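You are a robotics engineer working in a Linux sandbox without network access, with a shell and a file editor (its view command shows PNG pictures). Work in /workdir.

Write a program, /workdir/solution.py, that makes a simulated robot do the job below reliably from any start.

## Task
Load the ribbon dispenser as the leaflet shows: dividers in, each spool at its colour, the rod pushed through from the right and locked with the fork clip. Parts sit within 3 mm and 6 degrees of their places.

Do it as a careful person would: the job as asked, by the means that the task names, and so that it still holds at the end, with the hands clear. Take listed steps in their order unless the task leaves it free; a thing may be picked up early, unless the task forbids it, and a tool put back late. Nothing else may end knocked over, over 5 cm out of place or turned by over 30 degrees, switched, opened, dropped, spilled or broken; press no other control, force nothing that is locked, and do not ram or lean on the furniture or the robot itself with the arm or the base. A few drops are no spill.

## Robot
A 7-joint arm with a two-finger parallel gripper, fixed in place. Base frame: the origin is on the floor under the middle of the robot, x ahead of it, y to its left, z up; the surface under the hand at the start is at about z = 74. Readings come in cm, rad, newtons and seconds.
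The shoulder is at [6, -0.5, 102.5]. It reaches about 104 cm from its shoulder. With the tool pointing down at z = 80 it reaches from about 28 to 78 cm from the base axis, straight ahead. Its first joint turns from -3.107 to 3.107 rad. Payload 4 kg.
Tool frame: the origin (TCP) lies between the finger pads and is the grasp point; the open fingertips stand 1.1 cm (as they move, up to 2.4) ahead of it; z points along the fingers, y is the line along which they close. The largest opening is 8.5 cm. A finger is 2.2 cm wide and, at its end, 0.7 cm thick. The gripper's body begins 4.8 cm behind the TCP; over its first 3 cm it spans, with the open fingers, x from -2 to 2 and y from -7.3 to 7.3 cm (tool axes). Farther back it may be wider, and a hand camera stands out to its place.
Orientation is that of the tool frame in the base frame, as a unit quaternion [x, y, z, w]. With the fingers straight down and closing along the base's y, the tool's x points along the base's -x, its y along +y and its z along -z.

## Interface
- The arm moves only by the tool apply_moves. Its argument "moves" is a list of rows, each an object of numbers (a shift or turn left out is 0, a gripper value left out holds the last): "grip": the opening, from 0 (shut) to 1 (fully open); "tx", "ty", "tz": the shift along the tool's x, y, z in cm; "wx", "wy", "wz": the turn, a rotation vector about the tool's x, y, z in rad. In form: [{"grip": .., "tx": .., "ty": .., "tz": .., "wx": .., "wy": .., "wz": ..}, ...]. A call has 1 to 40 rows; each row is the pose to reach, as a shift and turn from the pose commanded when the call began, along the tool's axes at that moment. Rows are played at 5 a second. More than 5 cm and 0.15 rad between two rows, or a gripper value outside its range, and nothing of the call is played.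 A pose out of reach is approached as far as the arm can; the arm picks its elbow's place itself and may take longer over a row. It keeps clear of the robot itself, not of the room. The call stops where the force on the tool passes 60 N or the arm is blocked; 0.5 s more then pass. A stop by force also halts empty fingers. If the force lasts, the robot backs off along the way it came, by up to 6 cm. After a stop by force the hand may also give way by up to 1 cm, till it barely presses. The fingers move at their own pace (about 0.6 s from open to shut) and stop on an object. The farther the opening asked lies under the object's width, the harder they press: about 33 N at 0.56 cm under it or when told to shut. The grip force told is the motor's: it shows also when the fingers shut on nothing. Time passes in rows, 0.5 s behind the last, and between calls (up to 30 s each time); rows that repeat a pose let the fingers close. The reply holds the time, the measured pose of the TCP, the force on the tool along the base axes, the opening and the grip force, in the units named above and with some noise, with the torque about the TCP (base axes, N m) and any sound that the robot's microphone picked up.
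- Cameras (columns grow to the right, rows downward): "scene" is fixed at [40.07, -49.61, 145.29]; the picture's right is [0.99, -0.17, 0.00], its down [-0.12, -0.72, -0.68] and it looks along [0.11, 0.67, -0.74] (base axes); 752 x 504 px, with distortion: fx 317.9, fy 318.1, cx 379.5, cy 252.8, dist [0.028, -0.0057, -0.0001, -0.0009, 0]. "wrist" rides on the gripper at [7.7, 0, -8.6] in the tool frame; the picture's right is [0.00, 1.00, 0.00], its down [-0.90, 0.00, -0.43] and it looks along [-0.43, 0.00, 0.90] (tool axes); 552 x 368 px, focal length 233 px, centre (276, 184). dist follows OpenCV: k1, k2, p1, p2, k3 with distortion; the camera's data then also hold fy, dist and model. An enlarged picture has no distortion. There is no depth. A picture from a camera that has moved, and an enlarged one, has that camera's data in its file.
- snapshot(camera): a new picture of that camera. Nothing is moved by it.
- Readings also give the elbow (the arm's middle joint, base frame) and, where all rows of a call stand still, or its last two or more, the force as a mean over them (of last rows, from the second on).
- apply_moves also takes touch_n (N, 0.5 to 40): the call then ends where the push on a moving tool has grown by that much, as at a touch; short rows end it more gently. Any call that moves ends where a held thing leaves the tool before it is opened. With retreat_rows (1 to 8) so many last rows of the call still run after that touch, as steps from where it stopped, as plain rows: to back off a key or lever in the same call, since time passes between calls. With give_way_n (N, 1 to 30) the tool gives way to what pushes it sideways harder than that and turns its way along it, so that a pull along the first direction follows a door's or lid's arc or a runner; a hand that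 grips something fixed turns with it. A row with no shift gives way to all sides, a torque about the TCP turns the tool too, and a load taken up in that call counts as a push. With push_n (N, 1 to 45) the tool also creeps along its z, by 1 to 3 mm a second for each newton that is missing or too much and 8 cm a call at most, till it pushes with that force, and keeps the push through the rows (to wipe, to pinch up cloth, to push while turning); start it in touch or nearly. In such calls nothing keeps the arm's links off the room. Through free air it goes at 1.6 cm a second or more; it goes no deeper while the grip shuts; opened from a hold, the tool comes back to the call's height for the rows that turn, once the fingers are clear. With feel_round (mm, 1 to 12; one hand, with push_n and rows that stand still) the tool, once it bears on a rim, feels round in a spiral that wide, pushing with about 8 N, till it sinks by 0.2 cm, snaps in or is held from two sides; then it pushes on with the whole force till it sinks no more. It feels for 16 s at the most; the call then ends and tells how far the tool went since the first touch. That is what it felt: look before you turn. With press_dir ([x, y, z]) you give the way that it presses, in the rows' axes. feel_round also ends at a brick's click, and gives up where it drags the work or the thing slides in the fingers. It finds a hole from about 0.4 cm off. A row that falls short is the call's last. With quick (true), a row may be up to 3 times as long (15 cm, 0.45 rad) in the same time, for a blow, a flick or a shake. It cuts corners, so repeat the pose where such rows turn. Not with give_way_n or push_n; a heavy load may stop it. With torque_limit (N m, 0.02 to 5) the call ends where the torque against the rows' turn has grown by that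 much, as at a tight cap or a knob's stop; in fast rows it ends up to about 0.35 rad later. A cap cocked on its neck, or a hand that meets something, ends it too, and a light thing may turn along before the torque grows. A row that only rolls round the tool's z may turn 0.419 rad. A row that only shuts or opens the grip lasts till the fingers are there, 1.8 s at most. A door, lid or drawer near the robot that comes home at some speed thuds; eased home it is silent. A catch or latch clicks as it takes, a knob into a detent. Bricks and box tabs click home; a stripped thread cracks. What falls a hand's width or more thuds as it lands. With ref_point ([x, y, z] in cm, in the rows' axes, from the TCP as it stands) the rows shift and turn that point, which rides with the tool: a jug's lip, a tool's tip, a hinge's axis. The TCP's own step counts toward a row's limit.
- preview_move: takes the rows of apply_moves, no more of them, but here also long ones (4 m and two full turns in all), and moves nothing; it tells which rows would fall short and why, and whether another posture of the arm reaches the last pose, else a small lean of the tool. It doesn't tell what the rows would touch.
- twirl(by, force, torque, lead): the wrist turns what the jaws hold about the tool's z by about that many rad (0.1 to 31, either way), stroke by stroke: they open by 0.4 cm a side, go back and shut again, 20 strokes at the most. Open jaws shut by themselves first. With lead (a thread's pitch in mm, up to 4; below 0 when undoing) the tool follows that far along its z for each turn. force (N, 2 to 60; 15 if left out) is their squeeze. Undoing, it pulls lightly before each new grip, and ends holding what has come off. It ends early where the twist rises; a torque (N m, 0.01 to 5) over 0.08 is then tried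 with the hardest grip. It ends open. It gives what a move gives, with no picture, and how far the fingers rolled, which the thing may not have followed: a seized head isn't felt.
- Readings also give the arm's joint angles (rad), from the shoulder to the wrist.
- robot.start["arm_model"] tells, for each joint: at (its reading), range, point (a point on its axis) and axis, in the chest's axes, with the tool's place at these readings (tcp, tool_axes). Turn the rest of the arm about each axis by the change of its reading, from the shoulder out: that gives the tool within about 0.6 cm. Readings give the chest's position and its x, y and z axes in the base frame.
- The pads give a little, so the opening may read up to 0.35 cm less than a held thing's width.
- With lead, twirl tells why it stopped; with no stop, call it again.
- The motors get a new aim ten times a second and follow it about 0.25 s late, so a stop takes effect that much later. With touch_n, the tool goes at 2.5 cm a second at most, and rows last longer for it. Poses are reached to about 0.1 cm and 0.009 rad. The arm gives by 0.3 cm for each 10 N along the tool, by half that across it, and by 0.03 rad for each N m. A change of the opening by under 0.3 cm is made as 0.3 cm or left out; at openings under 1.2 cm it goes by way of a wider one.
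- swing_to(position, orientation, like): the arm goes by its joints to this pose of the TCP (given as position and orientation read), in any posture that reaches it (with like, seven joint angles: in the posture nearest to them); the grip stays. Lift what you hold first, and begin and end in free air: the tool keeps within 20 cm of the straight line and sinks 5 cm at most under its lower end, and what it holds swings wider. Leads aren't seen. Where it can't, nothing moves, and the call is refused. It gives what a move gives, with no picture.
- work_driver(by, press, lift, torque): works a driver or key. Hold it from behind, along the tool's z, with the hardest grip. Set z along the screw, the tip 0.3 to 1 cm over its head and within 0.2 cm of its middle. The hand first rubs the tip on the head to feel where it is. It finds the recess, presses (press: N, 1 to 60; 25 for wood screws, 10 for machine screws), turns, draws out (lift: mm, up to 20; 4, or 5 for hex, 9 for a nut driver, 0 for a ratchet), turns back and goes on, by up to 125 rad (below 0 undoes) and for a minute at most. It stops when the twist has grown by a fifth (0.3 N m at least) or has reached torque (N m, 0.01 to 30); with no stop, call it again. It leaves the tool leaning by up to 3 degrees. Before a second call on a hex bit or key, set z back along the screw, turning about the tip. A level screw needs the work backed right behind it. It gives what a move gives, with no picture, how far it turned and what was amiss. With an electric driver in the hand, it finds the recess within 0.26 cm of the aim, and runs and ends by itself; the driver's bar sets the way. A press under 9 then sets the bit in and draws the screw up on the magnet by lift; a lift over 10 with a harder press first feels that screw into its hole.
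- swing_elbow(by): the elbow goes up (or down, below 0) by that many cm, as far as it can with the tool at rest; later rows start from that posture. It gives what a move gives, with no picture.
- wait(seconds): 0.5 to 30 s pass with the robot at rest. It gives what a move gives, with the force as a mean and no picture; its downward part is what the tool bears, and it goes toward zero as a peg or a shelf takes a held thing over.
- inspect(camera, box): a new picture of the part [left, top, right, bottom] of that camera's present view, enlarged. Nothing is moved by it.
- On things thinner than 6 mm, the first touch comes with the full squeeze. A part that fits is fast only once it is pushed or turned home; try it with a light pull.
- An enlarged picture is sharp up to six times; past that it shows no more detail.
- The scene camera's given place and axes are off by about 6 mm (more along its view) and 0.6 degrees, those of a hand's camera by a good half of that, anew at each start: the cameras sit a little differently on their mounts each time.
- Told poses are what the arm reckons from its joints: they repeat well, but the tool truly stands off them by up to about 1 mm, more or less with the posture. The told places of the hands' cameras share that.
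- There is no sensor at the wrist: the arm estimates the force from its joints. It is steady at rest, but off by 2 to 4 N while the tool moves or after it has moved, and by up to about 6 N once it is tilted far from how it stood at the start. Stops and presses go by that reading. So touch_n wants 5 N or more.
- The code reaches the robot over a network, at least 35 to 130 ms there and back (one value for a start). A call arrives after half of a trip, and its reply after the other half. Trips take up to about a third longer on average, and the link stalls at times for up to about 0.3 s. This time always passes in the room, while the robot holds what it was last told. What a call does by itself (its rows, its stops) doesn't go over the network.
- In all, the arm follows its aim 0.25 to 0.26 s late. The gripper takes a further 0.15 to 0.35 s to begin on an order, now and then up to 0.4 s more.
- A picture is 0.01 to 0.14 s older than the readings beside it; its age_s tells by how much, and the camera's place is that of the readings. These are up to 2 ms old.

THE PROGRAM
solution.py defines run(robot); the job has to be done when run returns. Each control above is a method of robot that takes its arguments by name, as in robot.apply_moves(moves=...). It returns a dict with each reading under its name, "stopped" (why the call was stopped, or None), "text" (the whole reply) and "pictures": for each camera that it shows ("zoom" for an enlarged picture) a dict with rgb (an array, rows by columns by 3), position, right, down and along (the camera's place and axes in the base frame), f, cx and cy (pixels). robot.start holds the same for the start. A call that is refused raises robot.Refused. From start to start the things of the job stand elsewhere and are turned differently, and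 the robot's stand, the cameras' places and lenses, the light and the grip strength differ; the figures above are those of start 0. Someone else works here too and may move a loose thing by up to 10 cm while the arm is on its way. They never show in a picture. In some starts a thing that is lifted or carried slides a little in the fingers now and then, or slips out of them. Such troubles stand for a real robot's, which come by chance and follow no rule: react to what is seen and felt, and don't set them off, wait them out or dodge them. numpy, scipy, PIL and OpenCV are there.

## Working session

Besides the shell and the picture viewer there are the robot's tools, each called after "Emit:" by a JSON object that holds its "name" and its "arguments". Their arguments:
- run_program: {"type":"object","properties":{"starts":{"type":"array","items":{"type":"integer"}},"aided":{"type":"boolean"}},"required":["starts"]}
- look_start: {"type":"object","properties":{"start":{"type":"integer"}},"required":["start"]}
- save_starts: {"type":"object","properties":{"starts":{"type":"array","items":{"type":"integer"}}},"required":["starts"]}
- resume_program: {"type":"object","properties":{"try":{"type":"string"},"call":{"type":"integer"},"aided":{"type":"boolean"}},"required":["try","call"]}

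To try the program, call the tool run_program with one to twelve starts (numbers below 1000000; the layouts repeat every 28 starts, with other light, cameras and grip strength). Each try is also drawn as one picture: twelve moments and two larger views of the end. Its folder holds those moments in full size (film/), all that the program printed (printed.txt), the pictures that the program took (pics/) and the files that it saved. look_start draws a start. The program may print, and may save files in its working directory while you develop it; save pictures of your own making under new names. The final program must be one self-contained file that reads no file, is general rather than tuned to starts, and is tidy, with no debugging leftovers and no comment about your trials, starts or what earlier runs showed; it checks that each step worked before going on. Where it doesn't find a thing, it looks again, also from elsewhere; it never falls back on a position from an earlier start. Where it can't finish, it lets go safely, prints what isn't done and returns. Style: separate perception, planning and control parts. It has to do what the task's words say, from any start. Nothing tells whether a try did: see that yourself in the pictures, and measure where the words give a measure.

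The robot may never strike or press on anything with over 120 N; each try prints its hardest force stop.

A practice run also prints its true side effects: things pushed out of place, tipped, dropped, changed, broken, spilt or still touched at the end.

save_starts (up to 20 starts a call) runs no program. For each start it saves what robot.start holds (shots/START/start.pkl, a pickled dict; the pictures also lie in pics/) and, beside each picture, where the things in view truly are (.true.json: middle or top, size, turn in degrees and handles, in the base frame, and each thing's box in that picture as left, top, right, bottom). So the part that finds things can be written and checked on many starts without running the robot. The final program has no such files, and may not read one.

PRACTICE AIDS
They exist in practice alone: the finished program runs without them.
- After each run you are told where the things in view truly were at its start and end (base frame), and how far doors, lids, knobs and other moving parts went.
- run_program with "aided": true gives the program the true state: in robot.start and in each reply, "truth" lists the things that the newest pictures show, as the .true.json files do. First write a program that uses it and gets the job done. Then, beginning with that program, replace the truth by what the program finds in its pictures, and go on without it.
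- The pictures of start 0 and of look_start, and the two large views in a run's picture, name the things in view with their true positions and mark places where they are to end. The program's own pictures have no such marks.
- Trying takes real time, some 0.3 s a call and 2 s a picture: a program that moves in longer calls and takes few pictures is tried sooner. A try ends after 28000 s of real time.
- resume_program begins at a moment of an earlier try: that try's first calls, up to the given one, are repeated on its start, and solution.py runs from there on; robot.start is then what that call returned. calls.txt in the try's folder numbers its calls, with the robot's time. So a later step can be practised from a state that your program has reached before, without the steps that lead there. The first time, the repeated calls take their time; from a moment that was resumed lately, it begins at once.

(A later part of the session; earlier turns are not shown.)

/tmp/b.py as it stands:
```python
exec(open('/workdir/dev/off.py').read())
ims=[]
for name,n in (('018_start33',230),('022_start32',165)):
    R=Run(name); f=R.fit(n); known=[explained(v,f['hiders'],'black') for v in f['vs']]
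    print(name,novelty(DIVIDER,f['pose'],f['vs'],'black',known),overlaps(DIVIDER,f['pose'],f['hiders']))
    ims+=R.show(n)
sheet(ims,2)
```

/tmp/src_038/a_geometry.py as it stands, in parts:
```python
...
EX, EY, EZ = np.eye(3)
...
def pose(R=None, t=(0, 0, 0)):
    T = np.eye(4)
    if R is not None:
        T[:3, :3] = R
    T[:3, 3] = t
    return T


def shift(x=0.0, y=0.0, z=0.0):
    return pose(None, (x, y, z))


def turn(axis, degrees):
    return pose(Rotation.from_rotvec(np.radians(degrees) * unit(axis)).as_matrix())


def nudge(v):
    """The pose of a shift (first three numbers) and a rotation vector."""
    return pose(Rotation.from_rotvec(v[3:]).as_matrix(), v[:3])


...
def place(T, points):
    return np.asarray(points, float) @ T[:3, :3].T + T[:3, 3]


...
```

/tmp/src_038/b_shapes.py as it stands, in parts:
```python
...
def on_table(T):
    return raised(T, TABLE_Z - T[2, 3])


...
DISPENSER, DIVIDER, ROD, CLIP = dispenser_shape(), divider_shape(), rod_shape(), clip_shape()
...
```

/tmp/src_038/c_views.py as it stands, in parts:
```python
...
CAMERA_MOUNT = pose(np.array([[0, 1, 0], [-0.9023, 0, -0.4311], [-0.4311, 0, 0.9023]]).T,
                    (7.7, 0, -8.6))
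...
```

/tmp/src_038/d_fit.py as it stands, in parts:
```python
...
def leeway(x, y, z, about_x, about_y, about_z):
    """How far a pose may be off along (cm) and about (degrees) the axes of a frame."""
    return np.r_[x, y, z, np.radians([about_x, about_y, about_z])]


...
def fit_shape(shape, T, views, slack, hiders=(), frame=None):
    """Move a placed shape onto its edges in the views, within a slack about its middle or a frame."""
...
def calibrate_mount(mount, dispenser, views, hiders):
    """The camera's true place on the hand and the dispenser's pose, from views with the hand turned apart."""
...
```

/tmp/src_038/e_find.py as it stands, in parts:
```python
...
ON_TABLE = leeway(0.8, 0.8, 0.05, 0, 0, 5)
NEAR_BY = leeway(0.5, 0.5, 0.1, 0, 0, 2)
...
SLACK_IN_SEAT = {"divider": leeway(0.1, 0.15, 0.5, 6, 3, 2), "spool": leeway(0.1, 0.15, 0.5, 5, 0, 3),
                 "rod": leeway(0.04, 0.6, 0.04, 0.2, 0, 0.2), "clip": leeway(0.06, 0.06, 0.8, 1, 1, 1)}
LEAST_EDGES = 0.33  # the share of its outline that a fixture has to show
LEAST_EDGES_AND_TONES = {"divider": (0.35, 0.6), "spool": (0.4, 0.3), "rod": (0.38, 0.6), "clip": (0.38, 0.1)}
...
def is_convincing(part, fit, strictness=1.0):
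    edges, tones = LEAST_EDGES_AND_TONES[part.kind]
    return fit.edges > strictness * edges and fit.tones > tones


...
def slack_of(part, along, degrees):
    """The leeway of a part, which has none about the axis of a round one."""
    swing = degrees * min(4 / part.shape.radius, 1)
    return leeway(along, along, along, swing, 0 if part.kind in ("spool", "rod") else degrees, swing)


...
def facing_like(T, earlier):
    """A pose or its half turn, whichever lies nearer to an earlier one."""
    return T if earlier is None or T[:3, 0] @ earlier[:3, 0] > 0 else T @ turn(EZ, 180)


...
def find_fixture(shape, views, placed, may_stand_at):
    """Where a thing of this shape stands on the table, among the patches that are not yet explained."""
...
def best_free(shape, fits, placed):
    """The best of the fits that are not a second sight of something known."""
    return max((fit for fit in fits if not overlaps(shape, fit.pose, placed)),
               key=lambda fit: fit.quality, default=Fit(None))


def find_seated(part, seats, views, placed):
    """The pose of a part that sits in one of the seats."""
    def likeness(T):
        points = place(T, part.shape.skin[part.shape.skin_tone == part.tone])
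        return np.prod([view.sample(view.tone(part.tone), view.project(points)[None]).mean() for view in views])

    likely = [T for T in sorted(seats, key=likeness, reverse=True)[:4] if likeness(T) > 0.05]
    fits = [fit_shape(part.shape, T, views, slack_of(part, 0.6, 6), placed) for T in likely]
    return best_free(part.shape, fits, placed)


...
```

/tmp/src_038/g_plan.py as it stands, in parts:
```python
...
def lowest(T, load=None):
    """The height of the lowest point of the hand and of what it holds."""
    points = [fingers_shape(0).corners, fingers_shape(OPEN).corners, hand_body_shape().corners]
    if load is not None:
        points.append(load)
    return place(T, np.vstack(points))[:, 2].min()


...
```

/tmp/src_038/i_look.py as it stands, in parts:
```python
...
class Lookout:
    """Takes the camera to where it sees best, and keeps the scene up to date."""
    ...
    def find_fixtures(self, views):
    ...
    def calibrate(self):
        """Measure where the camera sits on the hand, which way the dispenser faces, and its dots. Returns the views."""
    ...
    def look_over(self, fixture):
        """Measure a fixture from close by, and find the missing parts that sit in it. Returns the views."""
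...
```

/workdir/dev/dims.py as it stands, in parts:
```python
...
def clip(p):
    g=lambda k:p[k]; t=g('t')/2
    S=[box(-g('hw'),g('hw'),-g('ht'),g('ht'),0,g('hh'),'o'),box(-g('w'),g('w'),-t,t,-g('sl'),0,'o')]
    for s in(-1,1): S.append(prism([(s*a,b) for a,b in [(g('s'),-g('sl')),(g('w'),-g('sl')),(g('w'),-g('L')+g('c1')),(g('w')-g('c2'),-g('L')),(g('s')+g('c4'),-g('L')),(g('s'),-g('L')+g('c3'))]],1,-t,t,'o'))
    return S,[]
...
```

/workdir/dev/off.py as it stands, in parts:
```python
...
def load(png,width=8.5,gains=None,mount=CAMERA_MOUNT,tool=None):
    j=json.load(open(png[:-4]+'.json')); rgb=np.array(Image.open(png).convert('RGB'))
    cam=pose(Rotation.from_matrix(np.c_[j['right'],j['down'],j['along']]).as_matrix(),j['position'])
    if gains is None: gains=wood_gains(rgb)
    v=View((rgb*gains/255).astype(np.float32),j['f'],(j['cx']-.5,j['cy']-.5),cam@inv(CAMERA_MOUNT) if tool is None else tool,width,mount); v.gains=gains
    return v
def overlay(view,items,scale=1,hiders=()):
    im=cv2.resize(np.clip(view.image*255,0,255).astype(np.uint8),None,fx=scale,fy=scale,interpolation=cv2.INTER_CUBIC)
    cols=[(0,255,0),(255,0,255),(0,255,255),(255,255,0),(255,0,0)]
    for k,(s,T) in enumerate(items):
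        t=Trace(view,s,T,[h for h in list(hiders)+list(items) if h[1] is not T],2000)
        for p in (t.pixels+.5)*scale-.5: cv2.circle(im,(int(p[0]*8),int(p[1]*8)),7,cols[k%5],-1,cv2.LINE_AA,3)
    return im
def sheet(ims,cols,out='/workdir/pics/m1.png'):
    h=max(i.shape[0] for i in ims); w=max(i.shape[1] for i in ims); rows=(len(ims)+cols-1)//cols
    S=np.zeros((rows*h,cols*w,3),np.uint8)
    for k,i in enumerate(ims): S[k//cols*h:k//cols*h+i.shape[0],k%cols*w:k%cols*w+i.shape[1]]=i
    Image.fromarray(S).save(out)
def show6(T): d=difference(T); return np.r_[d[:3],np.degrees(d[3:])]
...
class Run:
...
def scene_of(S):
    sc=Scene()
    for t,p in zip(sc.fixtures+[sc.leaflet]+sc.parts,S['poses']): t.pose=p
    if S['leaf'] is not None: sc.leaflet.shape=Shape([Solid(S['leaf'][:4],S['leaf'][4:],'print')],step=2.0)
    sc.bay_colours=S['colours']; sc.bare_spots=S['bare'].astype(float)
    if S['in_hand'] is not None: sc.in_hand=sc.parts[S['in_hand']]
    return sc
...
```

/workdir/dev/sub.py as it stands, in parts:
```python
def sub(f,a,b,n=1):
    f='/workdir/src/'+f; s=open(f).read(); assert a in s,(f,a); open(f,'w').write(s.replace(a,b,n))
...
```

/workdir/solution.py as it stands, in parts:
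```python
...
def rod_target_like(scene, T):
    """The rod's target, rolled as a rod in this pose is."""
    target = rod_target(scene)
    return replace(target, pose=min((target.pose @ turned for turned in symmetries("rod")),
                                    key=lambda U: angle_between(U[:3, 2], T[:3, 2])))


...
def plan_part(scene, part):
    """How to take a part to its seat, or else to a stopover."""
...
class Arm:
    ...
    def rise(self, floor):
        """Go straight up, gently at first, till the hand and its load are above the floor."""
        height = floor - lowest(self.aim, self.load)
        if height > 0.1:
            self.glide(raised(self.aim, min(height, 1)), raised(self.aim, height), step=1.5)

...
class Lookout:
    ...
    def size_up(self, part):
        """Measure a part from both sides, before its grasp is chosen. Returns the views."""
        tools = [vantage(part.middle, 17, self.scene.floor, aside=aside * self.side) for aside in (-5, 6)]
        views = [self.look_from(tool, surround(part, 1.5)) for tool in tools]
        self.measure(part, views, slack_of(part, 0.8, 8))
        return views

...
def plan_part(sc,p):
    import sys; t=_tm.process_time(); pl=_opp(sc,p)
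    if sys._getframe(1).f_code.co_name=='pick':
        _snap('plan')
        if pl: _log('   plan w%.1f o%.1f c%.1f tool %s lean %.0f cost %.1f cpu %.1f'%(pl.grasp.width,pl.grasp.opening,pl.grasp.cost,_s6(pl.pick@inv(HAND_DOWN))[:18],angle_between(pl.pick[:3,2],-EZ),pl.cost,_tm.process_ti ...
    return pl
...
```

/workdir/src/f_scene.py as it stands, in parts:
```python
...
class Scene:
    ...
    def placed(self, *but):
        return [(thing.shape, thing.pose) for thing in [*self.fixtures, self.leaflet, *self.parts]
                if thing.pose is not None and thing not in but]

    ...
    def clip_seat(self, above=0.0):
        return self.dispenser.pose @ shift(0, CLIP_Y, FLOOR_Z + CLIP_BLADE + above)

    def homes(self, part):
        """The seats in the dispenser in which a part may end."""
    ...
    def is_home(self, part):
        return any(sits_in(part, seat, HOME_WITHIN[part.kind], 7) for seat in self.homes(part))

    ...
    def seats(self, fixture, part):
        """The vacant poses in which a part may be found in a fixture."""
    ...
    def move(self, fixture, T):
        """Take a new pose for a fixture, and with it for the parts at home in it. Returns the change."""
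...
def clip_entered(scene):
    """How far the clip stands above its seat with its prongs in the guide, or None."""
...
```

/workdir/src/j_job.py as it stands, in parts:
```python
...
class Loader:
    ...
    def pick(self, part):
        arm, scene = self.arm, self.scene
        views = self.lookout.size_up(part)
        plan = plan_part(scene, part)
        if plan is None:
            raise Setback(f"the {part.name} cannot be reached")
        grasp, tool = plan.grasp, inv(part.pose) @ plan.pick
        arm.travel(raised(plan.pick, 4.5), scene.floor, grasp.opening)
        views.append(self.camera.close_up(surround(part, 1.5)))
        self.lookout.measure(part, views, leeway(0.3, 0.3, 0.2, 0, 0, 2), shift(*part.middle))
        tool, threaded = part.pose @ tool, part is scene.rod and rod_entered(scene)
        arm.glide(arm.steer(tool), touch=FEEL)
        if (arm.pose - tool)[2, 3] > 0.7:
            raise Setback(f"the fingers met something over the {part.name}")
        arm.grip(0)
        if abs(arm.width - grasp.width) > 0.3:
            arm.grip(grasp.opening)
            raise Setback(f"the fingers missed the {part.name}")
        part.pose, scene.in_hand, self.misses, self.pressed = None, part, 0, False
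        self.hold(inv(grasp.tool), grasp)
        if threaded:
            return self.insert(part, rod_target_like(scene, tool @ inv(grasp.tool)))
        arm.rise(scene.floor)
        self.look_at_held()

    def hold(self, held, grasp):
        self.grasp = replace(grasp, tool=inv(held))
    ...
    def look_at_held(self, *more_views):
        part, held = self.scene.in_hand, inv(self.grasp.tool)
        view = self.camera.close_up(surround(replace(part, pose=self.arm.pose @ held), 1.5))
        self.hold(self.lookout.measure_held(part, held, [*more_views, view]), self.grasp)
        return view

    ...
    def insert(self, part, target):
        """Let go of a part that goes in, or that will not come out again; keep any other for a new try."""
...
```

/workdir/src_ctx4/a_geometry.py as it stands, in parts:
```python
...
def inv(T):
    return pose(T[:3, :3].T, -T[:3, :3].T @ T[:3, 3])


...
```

```bash
cd /workdir && tail -32 runs/040_start504/log.txt | cut -c1-200; cat > /tmp/a.py <<'E'
exec(open('/workdir/dev/off.py').read())
R=Run('040_start504')
m=R.d['views'][-1]
sc=scene_of(R.d['states'][-1])
ims=[]
def V(n,w): return load('/workdir/runs/039_start504/pics/%s.png'%n,w,m['gains'],m['mount'])
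others=sc.placed(sc.clip)
for names,w in ((['314_zoom'],4.0),(['322_zoom','324_zoom'],8.5),(['338_zoom','340_zoom'],8.5),(['338_zoom','340_zoom','342_zoom'],4.4),(['359_zoom'],4.0)):
    vs=[V(n,w) for n in names]
    for ab in (0,1,2):
        f=fit_shape(CLIP,sc.clip_seat(ab),vs,SLACK_IN_SEAT['clip'],others)
        print(names,ab,show6(inv(sc.clip_seat())@f.pose),'%.2f %.2f %.2f'%(f.edges,f.tones,f.seen))
        if ab==0: ims.append(overlay(vs[-1],[(CLIP,f.pose)],1,others))
sheet(ims,3)
E
python3 /tmp/a.py
```

```text
   fit#247 measure rod [82, 83, 84] d [-0.00 -0.01 -0.01 | 0.0 -0.0 0.0] e0.61 t0.90 s1.00
   fit#248 measure rod [84] d [0.01 -0.08 -0.00 | -0.0 -0.0 -0.0] e0.64 t0.91 s1.00
   fit#249 measure_held rod [85] d [0.16 -0.05 0.06 | -0.0 -0.7 -0.3] e0.65 t1.00 s1.00
   fit#250 fit_held_rod rod [85] d [0.01 -0.00 -0.01 | -0.0 0.0 -0.0] e0.65 t1.00 s1.00
   fit#251 fit_held_rod rod [85] d [0.00 -0.00 -0.01 | -0.0 0.0 -0.0] e0.65 t0.99 s1.00
put @238 t370 rod
   fit#252 measure_held rod [86, 87] d [-0.03 0.02 0.06 | -0.0 -0.1 0.0] e0.66 t0.95 s0.50
   fit#253 fit_held_rod rod [86, 87] d [-0.00 0.00 0.00 | 0.0 -0.0 0.0] e0.66 t0.95 s0.50
   fit#254 fit_held_rod rod [86, 87] d [-0.00 -0.00 -0.00 | 0.0 0.0 -0.0] e0.66 t0.95 s0.50
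   fit#255 measure_fixture dispenser [86, 87] d [-0.01 0.03 0.00 | -0.0 -0.0 -0.1] e0.50 t0.54 s0.56
let_go @246 t394 lean 28 left [-0.01 -0.02 -0.00 | -0.2 9.9 0.1]
   fit#256 measure_fixture dispenser [88, 89] d [-0.01 -0.00 -0.02 | 0.0 -0.0 0.0] e0.82 t0.82 s0.47
   fit#257 measure rod [88, 89] d [-0.02 -0.02 -0.04 | 0.1 -0.0 -0.1] e0.67 t0.90 s0.79
   fit#258 measure rod [89] d [0.01 -0.02 -0.08 | 0.0 -0.0 0.0] e0.65 t0.87 s0.60
pick @252 t402 clip
   fit#259 measure clip [90, 91] d [-0.03 -0.12 0.04 | -0.2 -0.0 0.4] e0.59 t0.99 s1.00
   fit#260 measure clip [91] d [-0.01 0.02 0.02 | -0.0 0.0 0.0] e0.57 t0.99 s1.00
   plan w2.9 o4.4 c0.5 tool [61.83 11.01 76.68 lean 40 cost 4.2 cpu 0.7
   fit#262 measure clip [90, 91, 92] d [-0.01 0.02 -0.09 | 0.0 -0.0 -0.3] e0.59 t0.99 s1.00
   fit#263 measure clip [92] d [-0.01 0.15 -0.03 | 0.0 0.0 -0.0] e0.72 t0.99 s1.00
   fit#265 measure_held clip [93] d [-0.06 -0.04 0.11 | -0.4 1.3 0.1] e0.65 t1.00 s0.99
put @263 t418 clip
   fit#266 measure_held clip [94, 95] d [-0.17 0.00 0.09 | -0.1 2.3 -0.1] e0.73 t0.99 s0.99
   fit#267 measure_fixture dispenser [94, 95] d [0.02 0.07 0.03 | -0.0 -0.0 0.0] e0.77 t0.58 s0.07
   glide @270 touch off [-0.07  0.54 -0.04] F [2.1, 1.3, -3.4] 
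   glide @271 touch off [0.02 0.17 0.83] F [2.8, 1.6, 0.0] 
let_go @271 t434 lean 47 left [-0.04 -0.26 0.15 | -7.4 -0.0 0.2]
   fit#268 measure_fixture dispenser [96] d [-0.03 -0.12 0.07 | -0.0 0.0 -0.4] e0.82 t0.72 s0.07
   fit#269 measure clip [96] d [0.07 0.03 -0.14 | 0.2 0.0 0.4] e0.44 t0.90 s0.39
   fit#270 measure clip [96] d [-0.01 0.05 -0.02 | 0.0 -0.0 0.0] e0.44 t0.91 s0.39
finish @275 t438 
cpu 45 calls 277 pics 97
['314_zoom'] 0 [ 0.11  0.03 -0.06  0.08  0.49  0.85] 0.53 0.97 0.39
['314_zoom'] 1 [ 0.09  0.04  0.48 -0.34  0.76  0.38] 0.21 0.75 0.47
['314_zoom'] 2 [ 0.04 -0.    1.56 -0.03 -0.11  0.52] 0.28 0.53 0.66
['322_zoom', '324_zoom'] 0 [ 0.12  0.   -0.12 -0.32  0.48  0.36] 0.63 0.98 0.60
['322_zoom', '324_zoom'] 1 [ 0.13  0.04  1.27  0.46 -0.21  0.66] 0.49 0.74 0.75
['322_zoom', '324_zoom'] 2 [ 0.13  0.04  1.28  0.48 -0.41  0.69] 0.50 0.74 0.75
['338_zoom', '340_zoom'] 0 [ 0.1   0.01 -0.01  0.24  0.17  0.53] 0.41 0.88 0.75
['338_zoom', '340_zoom'] 1 [ 0.08  0.05  0.19 -0.55 -0.37  0.42] 0.34 0.86 0.74
['338_zoom', '340_zoom'] 2 [ 0.01  0.06  2.6   0.37 -1.42  0.14] 0.24 0.53 0.93
['338_zoom', '340_zoom', '342_zoom'] 0 [ 0.12  0.03 -0.01  0.68 -0.39  0.53] 0.45 0.90 0.77
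['338_zoom', '340_zoom', '342_zoom'] 1 [ 0.11  0.08  0.09 -0.87 -0.65  0.23] 0.42 0.90 0.77
['338_zoom', '340_zoom', '342_zoom'] 2 [ 0.06  0.04  1.47 -0.37 -1.33  0.2 ] 0.31 0.65 0.87
['359_zoom'] 0 [ 0.1  -0.09 -0.16  0.44 -0.27 -0.49] 0.57 0.95 0.74
['359_zoom'] 1 [ 0.08 -0.02  1.51 -0.85 -0.34 -0.08] 0.30 0.70 0.90
['359_zoom'] 2 [ 0.04 -0.02  1.51 -1.02 -0.96  0.38] 0.28 0.69 0.90
```

```bash
cd /workdir && cat > /tmp/a.py <<'E'
exec(open('/workdir/dev/off.py').read())
R=Run('040_start504')
m=R.d['views'][-1]
sc=scene_of(R.d['states'][-1])
ims=[]
def V(n,w): return load('/workdir/runs/039_start504/pics/%s.png'%n,w,m['gains'],m['mount'])
D0=sc.dispenser.pose.copy()
# the check
v=[V('314_zoom',4.0)]
for dz in (0,0.15,0.4):
  for jit in range(4):
    rng=np.random.default_rng(jit)
    sc.move(sc.dispenser,D0@shift(*rng.normal(size=2)*0.05,0))
    sc.clip.pose=sc.clip_seat(dz)
    T=sc.clip.pose
    f=fit_shape(DISPENSER,sc.dispenser.pose,v,NEAR_BY,sc.placed(sc.dispenser))
    ch=sc.move(sc.dispenser,f.pose); T=ch@T
    g=fit_shape(CLIP,T,v,SLACK_IN_SEAT['clip'],sc.placed(sc.clip))
    print(dz,show6(inv(D0)@f.pose),'%.2f'%f.edges,show6(inv(sc.clip_seat())@g.pose),'%.2f %.2f %.2f'%(g.edges,g.tones,g.seen))
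    if dz==0 and jit<2: ims.append(overlay(v[0],[(CLIP,g.pose),(DISPENSER,f.pose)],1,sc.placed(sc.clip,sc.dispenser)))
sc.move(sc.dispenser,D0); sc.clip.pose=None
vs=[V('322_zoom',8.5),V('324_zoom',8.5)]
for k in range(2):
    f=fit_shape(DISPENSER,sc.dispenser.pose,vs,ON_TABLE,sc.placed(sc.dispenser)); sc.move(sc.dispenser,on_table(f.pose))
    print('disp',show6(inv(D0)@f.pose),f.edges)
    g=find_seated(sc.clip,sc.seats(sc.dispenser,sc.clip),vs,sc.placed())
    print(show6(inv(sc.clip_seat())@g.pose),'%.2f %.2f %.2f'%(g.edges,g.tones,g.seen))
    sc.clip.pose=g.pose; print(sc.is_home(sc.clip),clip_entered(sc)); sc.clip.pose=None
ims+=[overlay(v,[(CLIP,g.pose)],1,sc.placed()) for v in vs]
sheet(ims,2)
E
python3 /tmp/a.py
```

```text
0 [ 0.09 -0.09  0.04  0.   -0.   -0.15] 0.79 [ 0.05  0.01 -0.05  0.11  0.08  0.34] 0.51 0.96 0.39
0 [ 0.09 -0.08  0.03  0.    0.   -0.15] 0.80 [ 0.05  0.01 -0.05  0.11  0.08  0.36] 0.51 0.96 0.39
0 [ 0.09 -0.09  0.04  0.   -0.   -0.15] 0.79 [ 0.05  0.01 -0.05  0.11  0.12  0.32] 0.51 0.96 0.39
0 [ 0.09 -0.11  0.05  0.   -0.   -0.13] 0.83 [ 0.06  0.01 -0.05  0.09  0.14  0.3 ] 0.50 0.96 0.39
0.15 [ 0.09 -0.09  0.04  0.   -0.   -0.15] 0.79 [ 0.05  0.01 -0.05  0.12  0.12  0.33] 0.51 0.96 0.39
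0.15 [ 0.09 -0.08  0.03  0.    0.   -0.15] 0.80 [ 0.05  0.01 -0.05  0.12  0.09  0.35] 0.51 0.96 0.39
0.15 [ 0.09 -0.09  0.04  0.   -0.   -0.15] 0.79 [ 0.05  0.01 -0.05  0.11  0.12  0.32] 0.51 0.96 0.39
0.15 [ 0.09 -0.11  0.05  0.   -0.   -0.13] 0.83 [ 0.06  0.01 -0.05  0.09  0.14  0.29] 0.50 0.96 0.39
0.4 [ 0.09 -0.09  0.04  0.   -0.   -0.15] 0.79 [ 0.05  0.01 -0.05  0.13  0.12  0.32] 0.51 0.96 0.39
0.4 [ 0.09 -0.08  0.03  0.    0.   -0.15] 0.80 [ 0.05  0.01 -0.05  0.12  0.12  0.32] 0.51 0.96 0.39
0.4 [ 0.09 -0.09  0.04  0.   -0.   -0.15] 0.79 [ 0.05  0.01 -0.05  0.12  0.12  0.32] 0.51 0.96 0.39
0.4 [ 0.09 -0.11  0.05  0.   -0.   -0.13] 0.83 [ 0.06  0.01 -0.05  0.1   0.13  0.29] 0.50 0.96 0.39
disp [ 0.19  0.01 -0.09  0.    0.    0.52] 0.8123939737963409
[ 0.01  0.04 -0.03  1.21 -0.17  0.12] 0.73 0.98 0.61
True -0.03144780685173032
disp [ 0.19  0.01 -0.11  0.   -0.    0.52] 0.8172401621985264
[ 0.03 -0.05 -0.04 -1.88 -0.23  0.25] 0.72 0.94 0.60
True -0.03306174370157677
```

```bash
cd /workdir && cat > /tmp/a.py <<'E'
exec(open('/workdir/dev/off.py').read())
R=Run('040_start504')
m=R.d['views'][-1]
P='/workdir/runs/039_start504/pics/'
fs=sorted(glob.glob(P+'*.png'),key=lambda f:int(os.path.basename(f).split('_')[0]))
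print([os.path.basename(f) for f in fs[:12]])
sc=scene_of(R.d['states'][-1])
D0=sc.dispenser.pose.copy()
cal=[load(f,8.5,m['gains']) for f in fs if not os.path.basename(f).startswith('000')][2:7]
others=[(t.shape,t.pose) for t in (sc.rack,sc.spool_rest,sc.rod_rest)]
mount,T=calibrate_mount(*calibrate_mount(CAMERA_MOUNT,D0,cal,others),cal,others)
print(show6(inv(m['mount'])@mount),show6(inv(D0)@T))
def V(n,w): return load(P+'%s.png'%n,w,m['gains'],mount)
vs=[V('322_zoom',8.5),V('324_zoom',8.5)]
ov=[V('317_wrist',8.5),V('319_wrist',8.5)]
sc.clip.pose=None
fit=find_fixture(DISPENSER,ov,[(sc.leaflet.shape,sc.leaflet.pose)],sc.on_bench)
D1=facing_like(fit.pose,D0); print('overview',show6(inv(D0)@D1))
for j in range(12):
    rng=np.random.default_rng(j)
    sc.clip.pose=None
    sc.move(sc.dispenser,D1@nudge(rng.normal(size=6)*leeway(.1,.1,0,0,0,.5)*(j>0)))
    for k in range(2):
        f=fit_shape(DISPENSER,sc.dispenser.pose,vs,ON_TABLE,sc.placed(sc.dispenser)); sc.move(sc.dispenser,on_table(f.pose))
        if sc.clip.pose is None:
            g=find_seated(sc.clip,sc.seats(sc.dispenser,sc.clip),vs,sc.placed())
            if is_convincing(sc.clip,g): sc.clip.pose=g.pose
    print(show6(inv(D0)@f.pose),show6(inv(sc.clip_seat())@sc.clip.pose),'%.2f %.2f %.2f'%(g.edges,g.tones,g.seen),sc.is_home(sc.clip),clip_entered(sc))
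for n in ('301_zoom','304_wrist','314_zoom','342_zoom','347_zoom','350_zoom','359_zoom'):
    print(n,show6(inv(sc.clip_seat())@V(n,4).tool))
E
python3 /tmp/a.py
```

```text
['000_scene.png', '000_wrist.png', '004_wrist.png', '006_wrist.png', '009_zoom.png', '011_zoom.png', '014_zoom.png', '016_zoom.png', '018_zoom.png', '021_zoom.png', '023_zoom.png', '026_zoom.png']
[ 0.06 -0.08 -0.03 -0.28 -0.16 -0.02] [ 0.15  0.05 -0.08  0.16  0.14  0.59]
overview [-0.01  0.07 -0.13  0.08 -0.14  0.47]
[ 0.16  0.04 -0.09  0.08 -0.14  0.51] [ 0.06 -0.04 -0.   -1.5  -0.28  0.24] 0.72 0.95 0.60 True -0.0009004143430493272
[ 0.16  0.04 -0.09  0.08 -0.14  0.51] [ 0.06 -0.04  0.01 -1.36 -0.28  0.05] 0.72 0.95 0.60 True 0.006565392646470158
[ 0.16  0.04 -0.09  0.08 -0.14  0.51] [ 0.06 -0.04 -0.   -1.45 -0.19  0.3 ] 0.72 0.95 0.60 True -0.0013118233475513108
[ 0.16  0.04 -0.09  0.08 -0.14  0.51] [0.05 0.01 0.01 0.04 0.07 0.42] 0.69 0.97 0.60 True 0.006667836531569549
[ 0.16  0.04 -0.09  0.08 -0.14  0.51] [ 0.06 -0.04  0.   -1.34 -0.28  0.1 ] 0.72 0.95 0.60 True 0.005142638385757792
[ 0.16  0.04 -0.09  0.08 -0.14  0.51] [ 0.04  0.04 -0.03  0.33  0.46  0.97] 0.68 0.96 0.61 True -0.030911834199060628
[ 0.16  0.04 -0.09  0.08 -0.14  0.51] [ 0.06 -0.04 -0.01 -1.48 -0.21  0.36] 0.72 0.95 0.60 True -0.00443206966428189
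[ 0.16  0.04 -0.09  0.08 -0.14  0.51] [0.04 0.04 0.02 1.69 0.23 0.47] 0.71 0.98 0.62 True 0.026070334840943232
[ 0.16  0.04 -0.09  0.08 -0.14  0.51] [ 0.06 -0.05  0.02 -1.22 -0.43 -0.3 ] 0.71 0.95 0.60 True 0.01739031225542753
[ 0.16  0.04 -0.09  0.08 -0.14  0.51] [ 0.05  0.09 -0.11 -0.16  0.31  0.24] 0.61 0.94 0.60 True -0.10851859304472988
[ 0.16  0.04 -0.09  0.08 -0.14  0.51] [ 0.06 -0.04 -0.   -1.29 -0.39  0.5 ] 0.71 0.95 0.60 True 0.0007065155455272532
[ 0.16  0.04 -0.09  0.08 -0.14  0.51] [ 0.05 -0.01 -0.01 -0.77 -0.23  0.22] 0.71 0.96 0.60 True -0.011479304875019025
301_zoom [  -2.9    11.92    4.86 -153.27  -43.36  -56.53]
304_wrist [  -0.12   -1.8     8.2  -105.69  106.33   34.01]
314_zoom [  4.92  -4.61   9.02 -99.04 100.    42.4 ]
342_zoom [  0.13   1.53   6.68 110.39 109.51 -30.58]
347_zoom [  0.04   1.72   9.1  109.71 110.72 -30.06]
350_zoom [  0.1    1.77   7.65 105.87 104.06 -36.68]
359_zoom [  5.11   2.47   8.02 110.8  108.32 -30.55]
```

```bash
cd /workdir && python3 - <<'E'
import cv2,numpy as np
a=['runs/039_start504/pics/%s.png'%n for n in ('317_wrist','319_wrist','322_zoom','324_zoom','326_zoom','328_zoom','330_zoom','332_zoom','334_zoom','336_zoom','338_zoom','340_zoom')]
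ims=[cv2.resize(cv2.imread(f),(480,320)) for f in a]
for im,f in zip(ims,a): cv2.putText(im,f[10:].replace('/pics/',' '),(5,18),0,0.55,(0,255,255),2)
cv2.imwrite('pics/m1.png',np.vstack([np.hstack(ims[i:i+3]) for i in range(0,12,3)]))
E
cat runs/039_start504/printed.txt
```

```text
Looking again: the clip is not where it should be.
The dispenser is loaded and locked.
```

View /workdir/pics/m1.png

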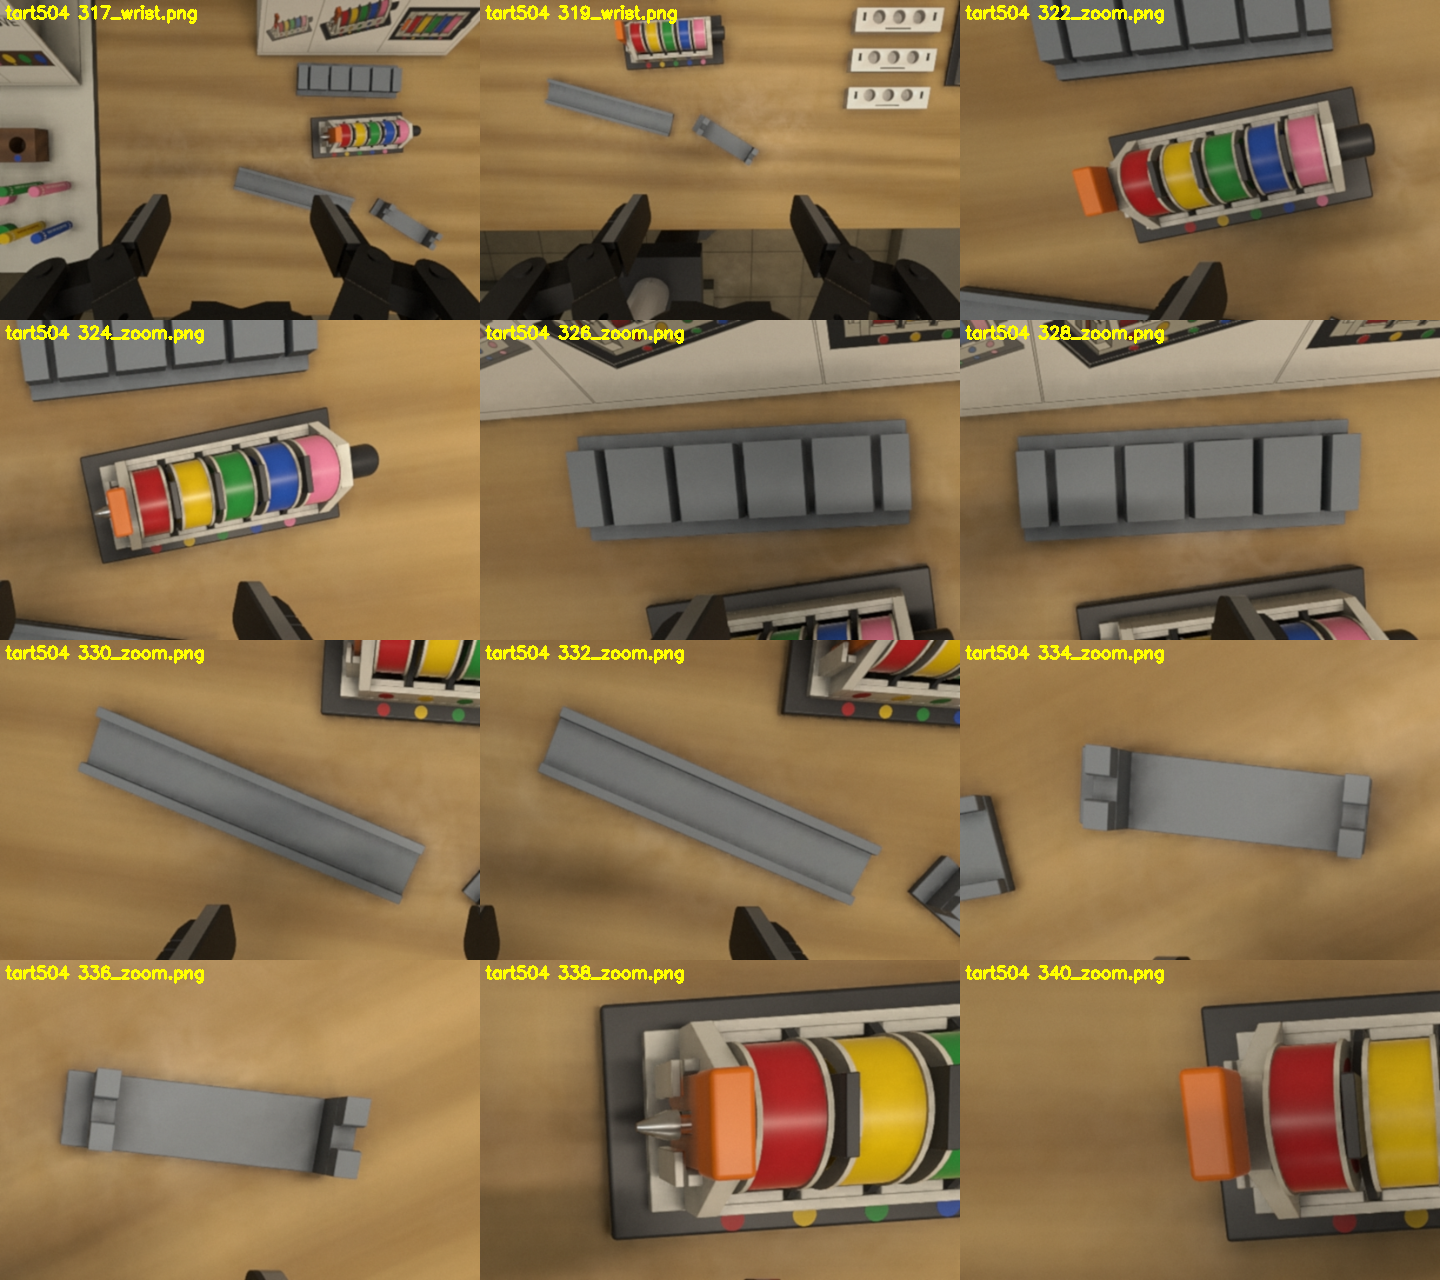

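```bash
cd /workdir && python3 - <<'E'
s=open('/tmp/a.py').read()
s=s[:s.index('for j in range(12)')]+'''
for j in range(10):
    rng=np.random.default_rng(j)
    sc.clip.pose=None
    sc.move(sc.dispenser,T@nudge(rng.normal(size=6)*leeway(.04,.04,0,0,0,.1)))
    out=[]
    for sl in (slack_of(sc.clip,0.6,6),SLACK_IN_SEAT['clip'],leeway(0.15,0.15,0.8,2,2,2)):
        out.append(' '.join('[y%.2f z%.2f rx%.0f q%.2f]'%(*show6(inv(sc.clip_seat())@g.pose)[1:4],g.quality) for g in [fit_shape(CLIP,S,vs,sl,sc.placed()) for S in sc.seats(sc.dispenser,sc.clip)]))
    print(' | '.join(out))
v=[V('314_zoom',4.0)]
for j in range(16):
    rng=np.random.default_rng(j)
    sc.move(sc.dispenser,T@nudge(rng.normal(size=6)*leeway(.1,.15,0.03,0,0,.4)))
    S=sc.clip.pose=sc.clip_seat(0.6*rng.random())
    f=fit_shape(DISPENSER,sc.dispenser.pose,v,NEAR_BY,sc.placed(sc.dispenser))
    ch=sc.move(sc.dispenser,f.pose)
    g=fit_shape(CLIP,ch@S,v,SLACK_IN_SEAT['clip'],sc.placed(sc.clip))
    print(show6(inv(T)@f.pose),'%.2f'%f.edges,show6(inv(sc.clip_seat())@g.pose),'%.2f %.2f %.2f'%(g.edges,g.tones,g.seen))
'''
open('/tmp/b.py','w').write(s)
E
python3 /tmp/b.py
```

```text
['000_scene.png', '000_wrist.png', '004_wrist.png', '006_wrist.png', '009_zoom.png', '011_zoom.png', '014_zoom.png', '016_zoom.png', '018_zoom.png', '021_zoom.png', '023_zoom.png', '026_zoom.png']
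[ 0.06 -0.08 -0.03 -0.28 -0.16 -0.02] [ 0.15  0.05 -0.08  0.16  0.14  0.59]
overview [-0.01  0.07 -0.13  0.08 -0.14  0.47]
[y0.06 z-0.03 rx1 q0.65] [y0.04 z1.42 rx1 q0.38] [y0.01 z1.42 rx1 q0.37] | [y0.03 z-0.05 rx-0 q0.66] [y-0.01 z1.40 rx-0 q0.37] [y0.01 z1.40 rx0 q0.37] | [y-0.03 z0.01 rx-1 q0.68] [y0.02 z1.42 rx1 q0.38] [y0.04 z1.42 rx1 q0.38]
[y0.13 z-0.07 rx3 q0.64] [y0.00 z1.41 rx1 q0.39] [y0.10 z1.48 rx5 q0.38] | [y0.02 z-0.08 rx-0 q0.64] [y-0.05 z1.40 rx-0 q0.37] [y-0.03 z1.63 rx1 q0.39] | [y0.04 z-0.09 rx0 q0.64] [y-0.03 z1.40 rx0 q0.38] [y-0.00 z1.42 rx1 q0.37]
[y0.19 z-0.06 rx3 q0.64] [y0.10 z1.46 rx3 q0.38] [y0.07 z1.45 rx2 q0.40] | [y0.05 z-0.06 rx-0 q0.65] [y0.04 z-0.04 rx-0 q0.66] [y0.00 z1.65 rx-0 q0.39] | [y0.08 z-0.12 rx-1 q0.60] [y0.03 z1.40 rx1 q0.36] [y0.02 z1.40 rx0 q0.37]
[y0.06 z-0.02 rx-2 q0.71] [y0.09 z1.41 rx-0 q0.37] [y0.08 z1.66 rx-0 q0.40] | [y0.06 z0.01 rx-1 q0.70] [y0.09 z-0.00 rx-0 q0.65] [y0.07 z1.67 rx-1 q0.40] | [y0.06 z-0.01 rx-1 q0.70] [y0.13 z-0.05 rx-0 q0.64] [y0.11 z1.62 rx1 q0.38]
[y-0.04 z0.00 rx-1 q0.68] [y0.11 z1.49 rx5 q0.39] [y0.07 z1.47 rx3 q0.38] | [y0.04 z-0.06 rx-0 q0.66] [y-0.01 z1.40 rx-0 q0.37] [y0.01 z1.40 rx0 q0.37] | [y-0.03 z0.02 rx-1 q0.67] [y0.01 z1.40 rx0 q0.36] [y0.00 z1.40 rx0 q0.36]
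[y0.01 z0.00 rx-1 q0.68] [y0.05 z1.40 rx0 q0.36] [y0.04 z1.64 rx0 q0.38] | [y0.05 z-0.01 rx-0 q0.66] [y0.06 z-0.02 rx-0 q0.66] [y0.05 z1.64 rx0 q0.39] | [y0.02 z0.01 rx-1 q0.68] [y0.01 z0.01 rx-1 q0.68] [y0.04 z1.40 rx-0 q0.35]
[y-0.12 z0.00 rx-1 q0.68] [y0.04 z1.50 rx5 q0.40] [y-0.05 z1.41 rx1 q0.40] | [y-0.08 z0.01 rx0 q0.66] [y-0.06 z1.40 rx1 q0.38] [y-0.07 z1.41 rx0 q0.38] | [y-0.10 z0.01 rx-1 q0.69] [y-0.05 z1.41 rx1 q0.40] [y-0.02 z1.42 rx2 q0.39]
[y-0.06 z-0.01 rx-2 q0.69] [y0.09 z1.49 rx5 q0.39] [y0.09 z1.50 rx5 q0.39] | [y0.05 z-0.08 rx-0 q0.65] [y-0.02 z1.40 rx-0 q0.37] [y-0.02 z1.65 rx-0 q0.40] | [y0.06 z-0.07 rx0 q0.64] [y-0.04 z1.40 rx-0 q0.38] [y0.01 z1.42 rx1 q0.40]
[y0.01 z0.01 rx-1 q0.67] [y0.04 z1.40 rx-0 q0.37] [y0.07 z1.42 rx1 q0.38] | [y0.02 z0.02 rx-0 q0.67] [y0.06 z-0.02 rx-0 q0.66] [y0.06 z1.41 rx0 q0.36] | [y0.02 z0.01 rx-1 q0.67] [y0.07 z-0.00 rx1 q0.68] [y0.06 z1.40 rx0 q0.36]
[y0.04 z0.03 rx2 q0.67] [y0.04 z1.43 rx2 q0.41] [y0.05 z1.45 rx3 q0.41] | [y0.05 z-0.09 rx-0 q0.62] [y-0.02 z1.40 rx-0 q0.37] [y0.00 z1.40 rx0 q0.36] | [y-0.04 z0.01 rx-1 q0.67] [y-0.02 z1.40 rx-0 q0.36] [y0.00 z1.42 rx1 q0.36]
[-0.09 -0.1   0.1   0.   -0.   -0.89] 0.79 [ 0.04  0.   -0.05  0.22 -0.06  0.32] 0.51 0.96 0.39
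[-0.1  -0.08  0.09 -0.    0.   -0.9 ] 0.81 [ 0.04  0.   -0.04  0.25 -0.08  0.32] 0.51 0.96 0.39
[-0.1  -0.07  0.08 -0.   -0.   -0.93] 0.80 [ 0.04 -0.   -0.04  0.27 -0.1   0.34] 0.51 0.97 0.39
[-0.08 -0.16  0.15 -0.    0.   -0.85] 0.65 [ 0.05  0.01 -0.07  0.15 -0.03  0.26] 0.50 0.96 0.39
[-0.09 -0.1   0.1  -0.    0.   -0.89] 0.78 [ 0.04  0.   -0.05  0.22 -0.06  0.31] 0.51 0.96 0.39
[-0.1  -0.08  0.09 -0.    0.   -0.93] 0.82 [ 0.04  0.   -0.05  0.25 -0.09  0.32] 0.51 0.96 0.39
[-0.12  0.07 -0.03  0.    0.   -1.02] 0.73 [ 0.01 -0.02  0.01  0.47 -0.14  0.51] 0.51 0.96 0.40
[-0.1  -0.07  0.08 -0.    0.   -0.95] 0.79 [ 0.04  0.   -0.04  0.25 -0.09  0.34] 0.51 0.97 0.39
[-0.12  0.05 -0.01  0.   -0.   -1.06] 0.80 [ 0.02 -0.02  0.    0.46 -0.17  0.5 ] 0.51 0.96 0.40
[-0.11 -0.02  0.04  0.    0.   -1.01] 0.77 [ 0.03 -0.01 -0.03  0.34 -0.16  0.42] 0.51 0.97 0.40
[-0.11 -0.05  0.06  0.    0.   -0.97] 0.82 [ 0.03 -0.   -0.04  0.3  -0.14  0.38] 0.51 0.97 0.39
[-0.1  -0.08  0.08 -0.    0.   -0.94] 0.80 [ 0.04  0.   -0.05  0.24 -0.13  0.35] 0.51 0.97 0.39
[-0.1  -0.09  0.09 -0.   -0.   -0.92] 0.81 [ 0.04  0.   -0.04  0.24 -0.08  0.32] 0.51 0.96 0.39
[-0.08 -0.16  0.15 -0.   -0.   -0.84] 0.72 [ 0.05  0.01 -0.07  0.13 -0.03  0.22] 0.50 0.96 0.39
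[-0.12  0.    0.02  0.    0.   -1.01] 0.77 [ 0.02 -0.01 -0.01  0.36 -0.16  0.46] 0.52 0.97 0.40
[-0.1  -0.07  0.08  0.   -0.   -0.93] 0.82 [ 0.04  0.   -0.05  0.25 -0.12  0.35] 0.51 0.97 0.39
```

```bash
cd /workdir && python3 - <<'E'
s=open('/tmp/a.py').read()
s=s[:s.index('for j in range(12)')]+'''
sc.move(sc.dispenser,T)
for n in ('338_zoom','340_zoom'):
    v=V(n,8.5)
    for aside in (-5,5,6,-6):
        p=place(v.tool@CAMERA_MOUNT@turn(EX,7)@shift(aside,0,17),np.zeros(3))
        print(n,aside,place(inv(sc.clip_seat()),p)-CLIP.middle, lowest(v.tool))
for n,aside in (('322_zoom',-7.5),('324_zoom',7.5)):
    v=V(n,8.5); print(place(inv(T),place(v.tool@CAMERA_MOUNT@turn(EX,7)@shift(aside,0,22),np.zeros(3)))-DISPENSER.middle)
print(sc.floor)
'''
open('/tmp/b.py','w').write(s)
E
python3 /tmp/b.py; sed -n 255,277p runs/040_start504/calls.txt | tr '\n' ';'
```

```text
['000_scene.png', '000_wrist.png', '004_wrist.png', '006_wrist.png', '009_zoom.png', '011_zoom.png', '014_zoom.png', '016_zoom.png', '018_zoom.png', '021_zoom.png', '023_zoom.png', '026_zoom.png']
[ 0.06 -0.08 -0.03 -0.28 -0.16 -0.02] [ 0.15  0.05 -0.08  0.16  0.14  0.59]
overview [-0.01  0.07 -0.13  0.08 -0.14  0.47]
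338_zoom -5 [ 0.89 10.    0.75] 83.21715211274332
338_zoom 5 [0.14 0.03 0.79] 83.21715211274332
338_zoom 6 [ 0.07 -0.97  0.8 ] 83.21715211274332
338_zoom -6 [ 0.96 11.    0.74] 83.21715211274332
340_zoom -5 [ 0.04 -0.94  0.82] 83.28870503561832
340_zoom 5 [ -0.68 -10.91   0.88] 83.28870503561832
340_zoom 6 [ -0.75 -11.91   0.89] 83.28870503561832
340_zoom -6 [0.12 0.06 0.81] 83.28870503561832
[-0.2  -0.16  2.12]
[-0.14 -0.21  2.12]
82.35204421543946
255 405.4 s apply_moves;256 405.4 s inspect;257 408.4 s apply_moves;258 410.7 s apply_moves;259 410.7 s inspect;260 413.7 s apply_moves;261 415.5 s apply_moves;262 417.5 s apply_moves;263 417.5 s inspect;264 422.6 s apply_moves;265 423.8 s apply_moves;266 423.9 s snapshot;267 423.9 s inspect;268 425.5 s apply_moves;269 427.2 s apply_moves;270 429.9 s apply_moves;271 433.7 s apply_moves;272 434.9 s apply_moves;273 436.2 s apply_moves;274 437.5 s apply_moves;275 437.5 s inspect;276 439.1 s apply_moves;277 440.2 s apply_moves;
```

```bash
cd /workdir && cat runs/039_start504/pics/322_zoom.json; cat > /tmp/c.py <<'E'
exec(open('/workdir/dev/off.py').read())
R=Run('040_start504')
P='/workdir/runs/039_start504/pics/'
fs=[f for f in sorted(glob.glob(P+'*.png'),key=lambda f:int(os.path.basename(f).split('_')[0])) if not os.path.basename(f).startswith('000')]
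class Cam: mount=CAMERA_MOUNT; gains=None
cam=Cam(); pos=[0]
def nxt(*a,**k):
    v=load(fs[pos[0]],8.5,cam.gains,cam.mount); cam.gains=v.gains; pos[0]+=1; return v
class A: load=None
sc=Scene(); L=Lookout(cam,A(),sc); L.look_from=nxt; L.overlook=nxt
L.find_fixtures([nxt(),nxt()]); L.calibrate()
print('mount vs 040',show6(inv(R.d['views'][-1]['mount'])@cam.mount)); D=sc.dispenser.pose.copy()
print('disp vs 040',show6(inv(R.d['states'][1]['poses'][0])@D))
for p,s in zip(sc.dividers,sc.homes(sc.dividers[0])): p.pose=s
for p in list(sc.spools.values())+[sc.rod]: p.pose=sc.homes(p)[0]
names=[os.path.basename(f) for f in fs]
for n in ('304_wrist.png','314_zoom.png'):
    pos[0]=names.index(n); v=nxt(); v.width=3
    f=fit_shape(DISPENSER,D,[v],NEAR_BY,sc.placed(sc.dispenser)); print(n,show6(inv(D)@f.pose),f.edges)
pos[0]=names.index('317_wrist.png')
L.find_fixtures([nxt(),nxt()]); print('overview',show6(inv(D)@sc.dispenser.pose))
L.look_over(sc.dispenser); print('close',show6(inv(D)@sc.dispenser.pose),show6(inv(sc.clip_seat())@sc.clip.pose),sc.is_home(sc.clip),clip_entered(sc))
E
python3 /tmp/c.py
```

```text
{"position": [64.93, -15.94, 101.22], "right": [-0.1411, -0.99, 0.0037], "down": [-0.9817, 0.1403, 0.1287], "along": [-0.128, 0.0146, -0.9917], "f": 364.1, "cx": 430.9, "cy": 239.8, "age_s": 0.129}mount vs 040 [ 0.06 -0.08 -0.03 -0.27 -0.17 -0.02]
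disp vs 040 [ 0.13 -0.01  0.    0.19  0.08  0.05]
304_wrist.png [-0.01  0.   -0.06  0.    0.   -0.07] 0.72129567538979
314_zoom.png [-0.1  -0.07  0.08  0.    0.   -0.93] 0.8007109414947481
overview [-0.16  0.03 -0.05 -0.11 -0.22 -0.12]
close [ 0.01 -0.01  0.   -0.11 -0.22 -0.08] [0.03 0.02 0.03 1.16 0.48 0.18] True 0.035609238239571184
```

```bash
cd /workdir && python3 - <<'E'
exec(open('dev/sub.py').read())
sub('e_find.py','''LEAST_EDGES = 0.33''','''IN_GUIDE = leeway(0.15, 0.15, 0.8, 2, 2, 2)  # for the clip, which its guide holds upright
LEAST_EDGES = 0.33''')
sub('e_find.py','''    fits = [fit_shape(part.shape, T, views, slack_of(part, 0.6, 6), placed) for T in likely]
    return best_free(part.shape, fits, placed)
''','''    slack = IN_GUIDE if part.kind == "clip" else slack_of(part, 0.6, 6)
    return best_free(part.shape, [fit_shape(part.shape, T, views, slack, placed) for T in likely], placed)
''')
sub('j_job.py','''        views = self.lookout.size_up(part)
        plan = plan_part(scene, part)
''','''        views = self.lookout.size_up(part)
        if scene.is_home(part):  # the closer look has shown it in its seat after all
            return
        plan = plan_part(scene, part)
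''')
sub('j_job.py','''            return self.insert(part, rod_target_like(scene, tool @ inv(grasp.tool)))
        arm.rise(scene.floor)
        self.look_at_held()
''','''            self.insert(part, rod_target_like(scene, tool @ inv(grasp.tool)))
        else:
            arm.rise(scene.floor)
            self.look_at_held()
''')
E
python3 /tmp/c.py; python3 mk.py final; awk 'length>120' solution.py | wc -l; cp solution.py /tmp/final_b.py
```

```text
mount vs 040 [ 0.06 -0.08 -0.03 -0.27 -0.17 -0.02]
disp vs 040 [ 0.13 -0.01  0.    0.19  0.08  0.05]
304_wrist.png [-0.01  0.   -0.06  0.    0.   -0.07] 0.72129567538979
314_zoom.png [-0.1  -0.07  0.08  0.    0.   -0.93] 0.8007109414947481
overview [-0.16  0.03 -0.05 -0.11 -0.22 -0.12]
close [ 0.01 -0.01  0.   -0.11 -0.22 -0.08] [0.04 0.01 0.03 0.72 0.17 0.14] True 0.031887069454849204
0
```

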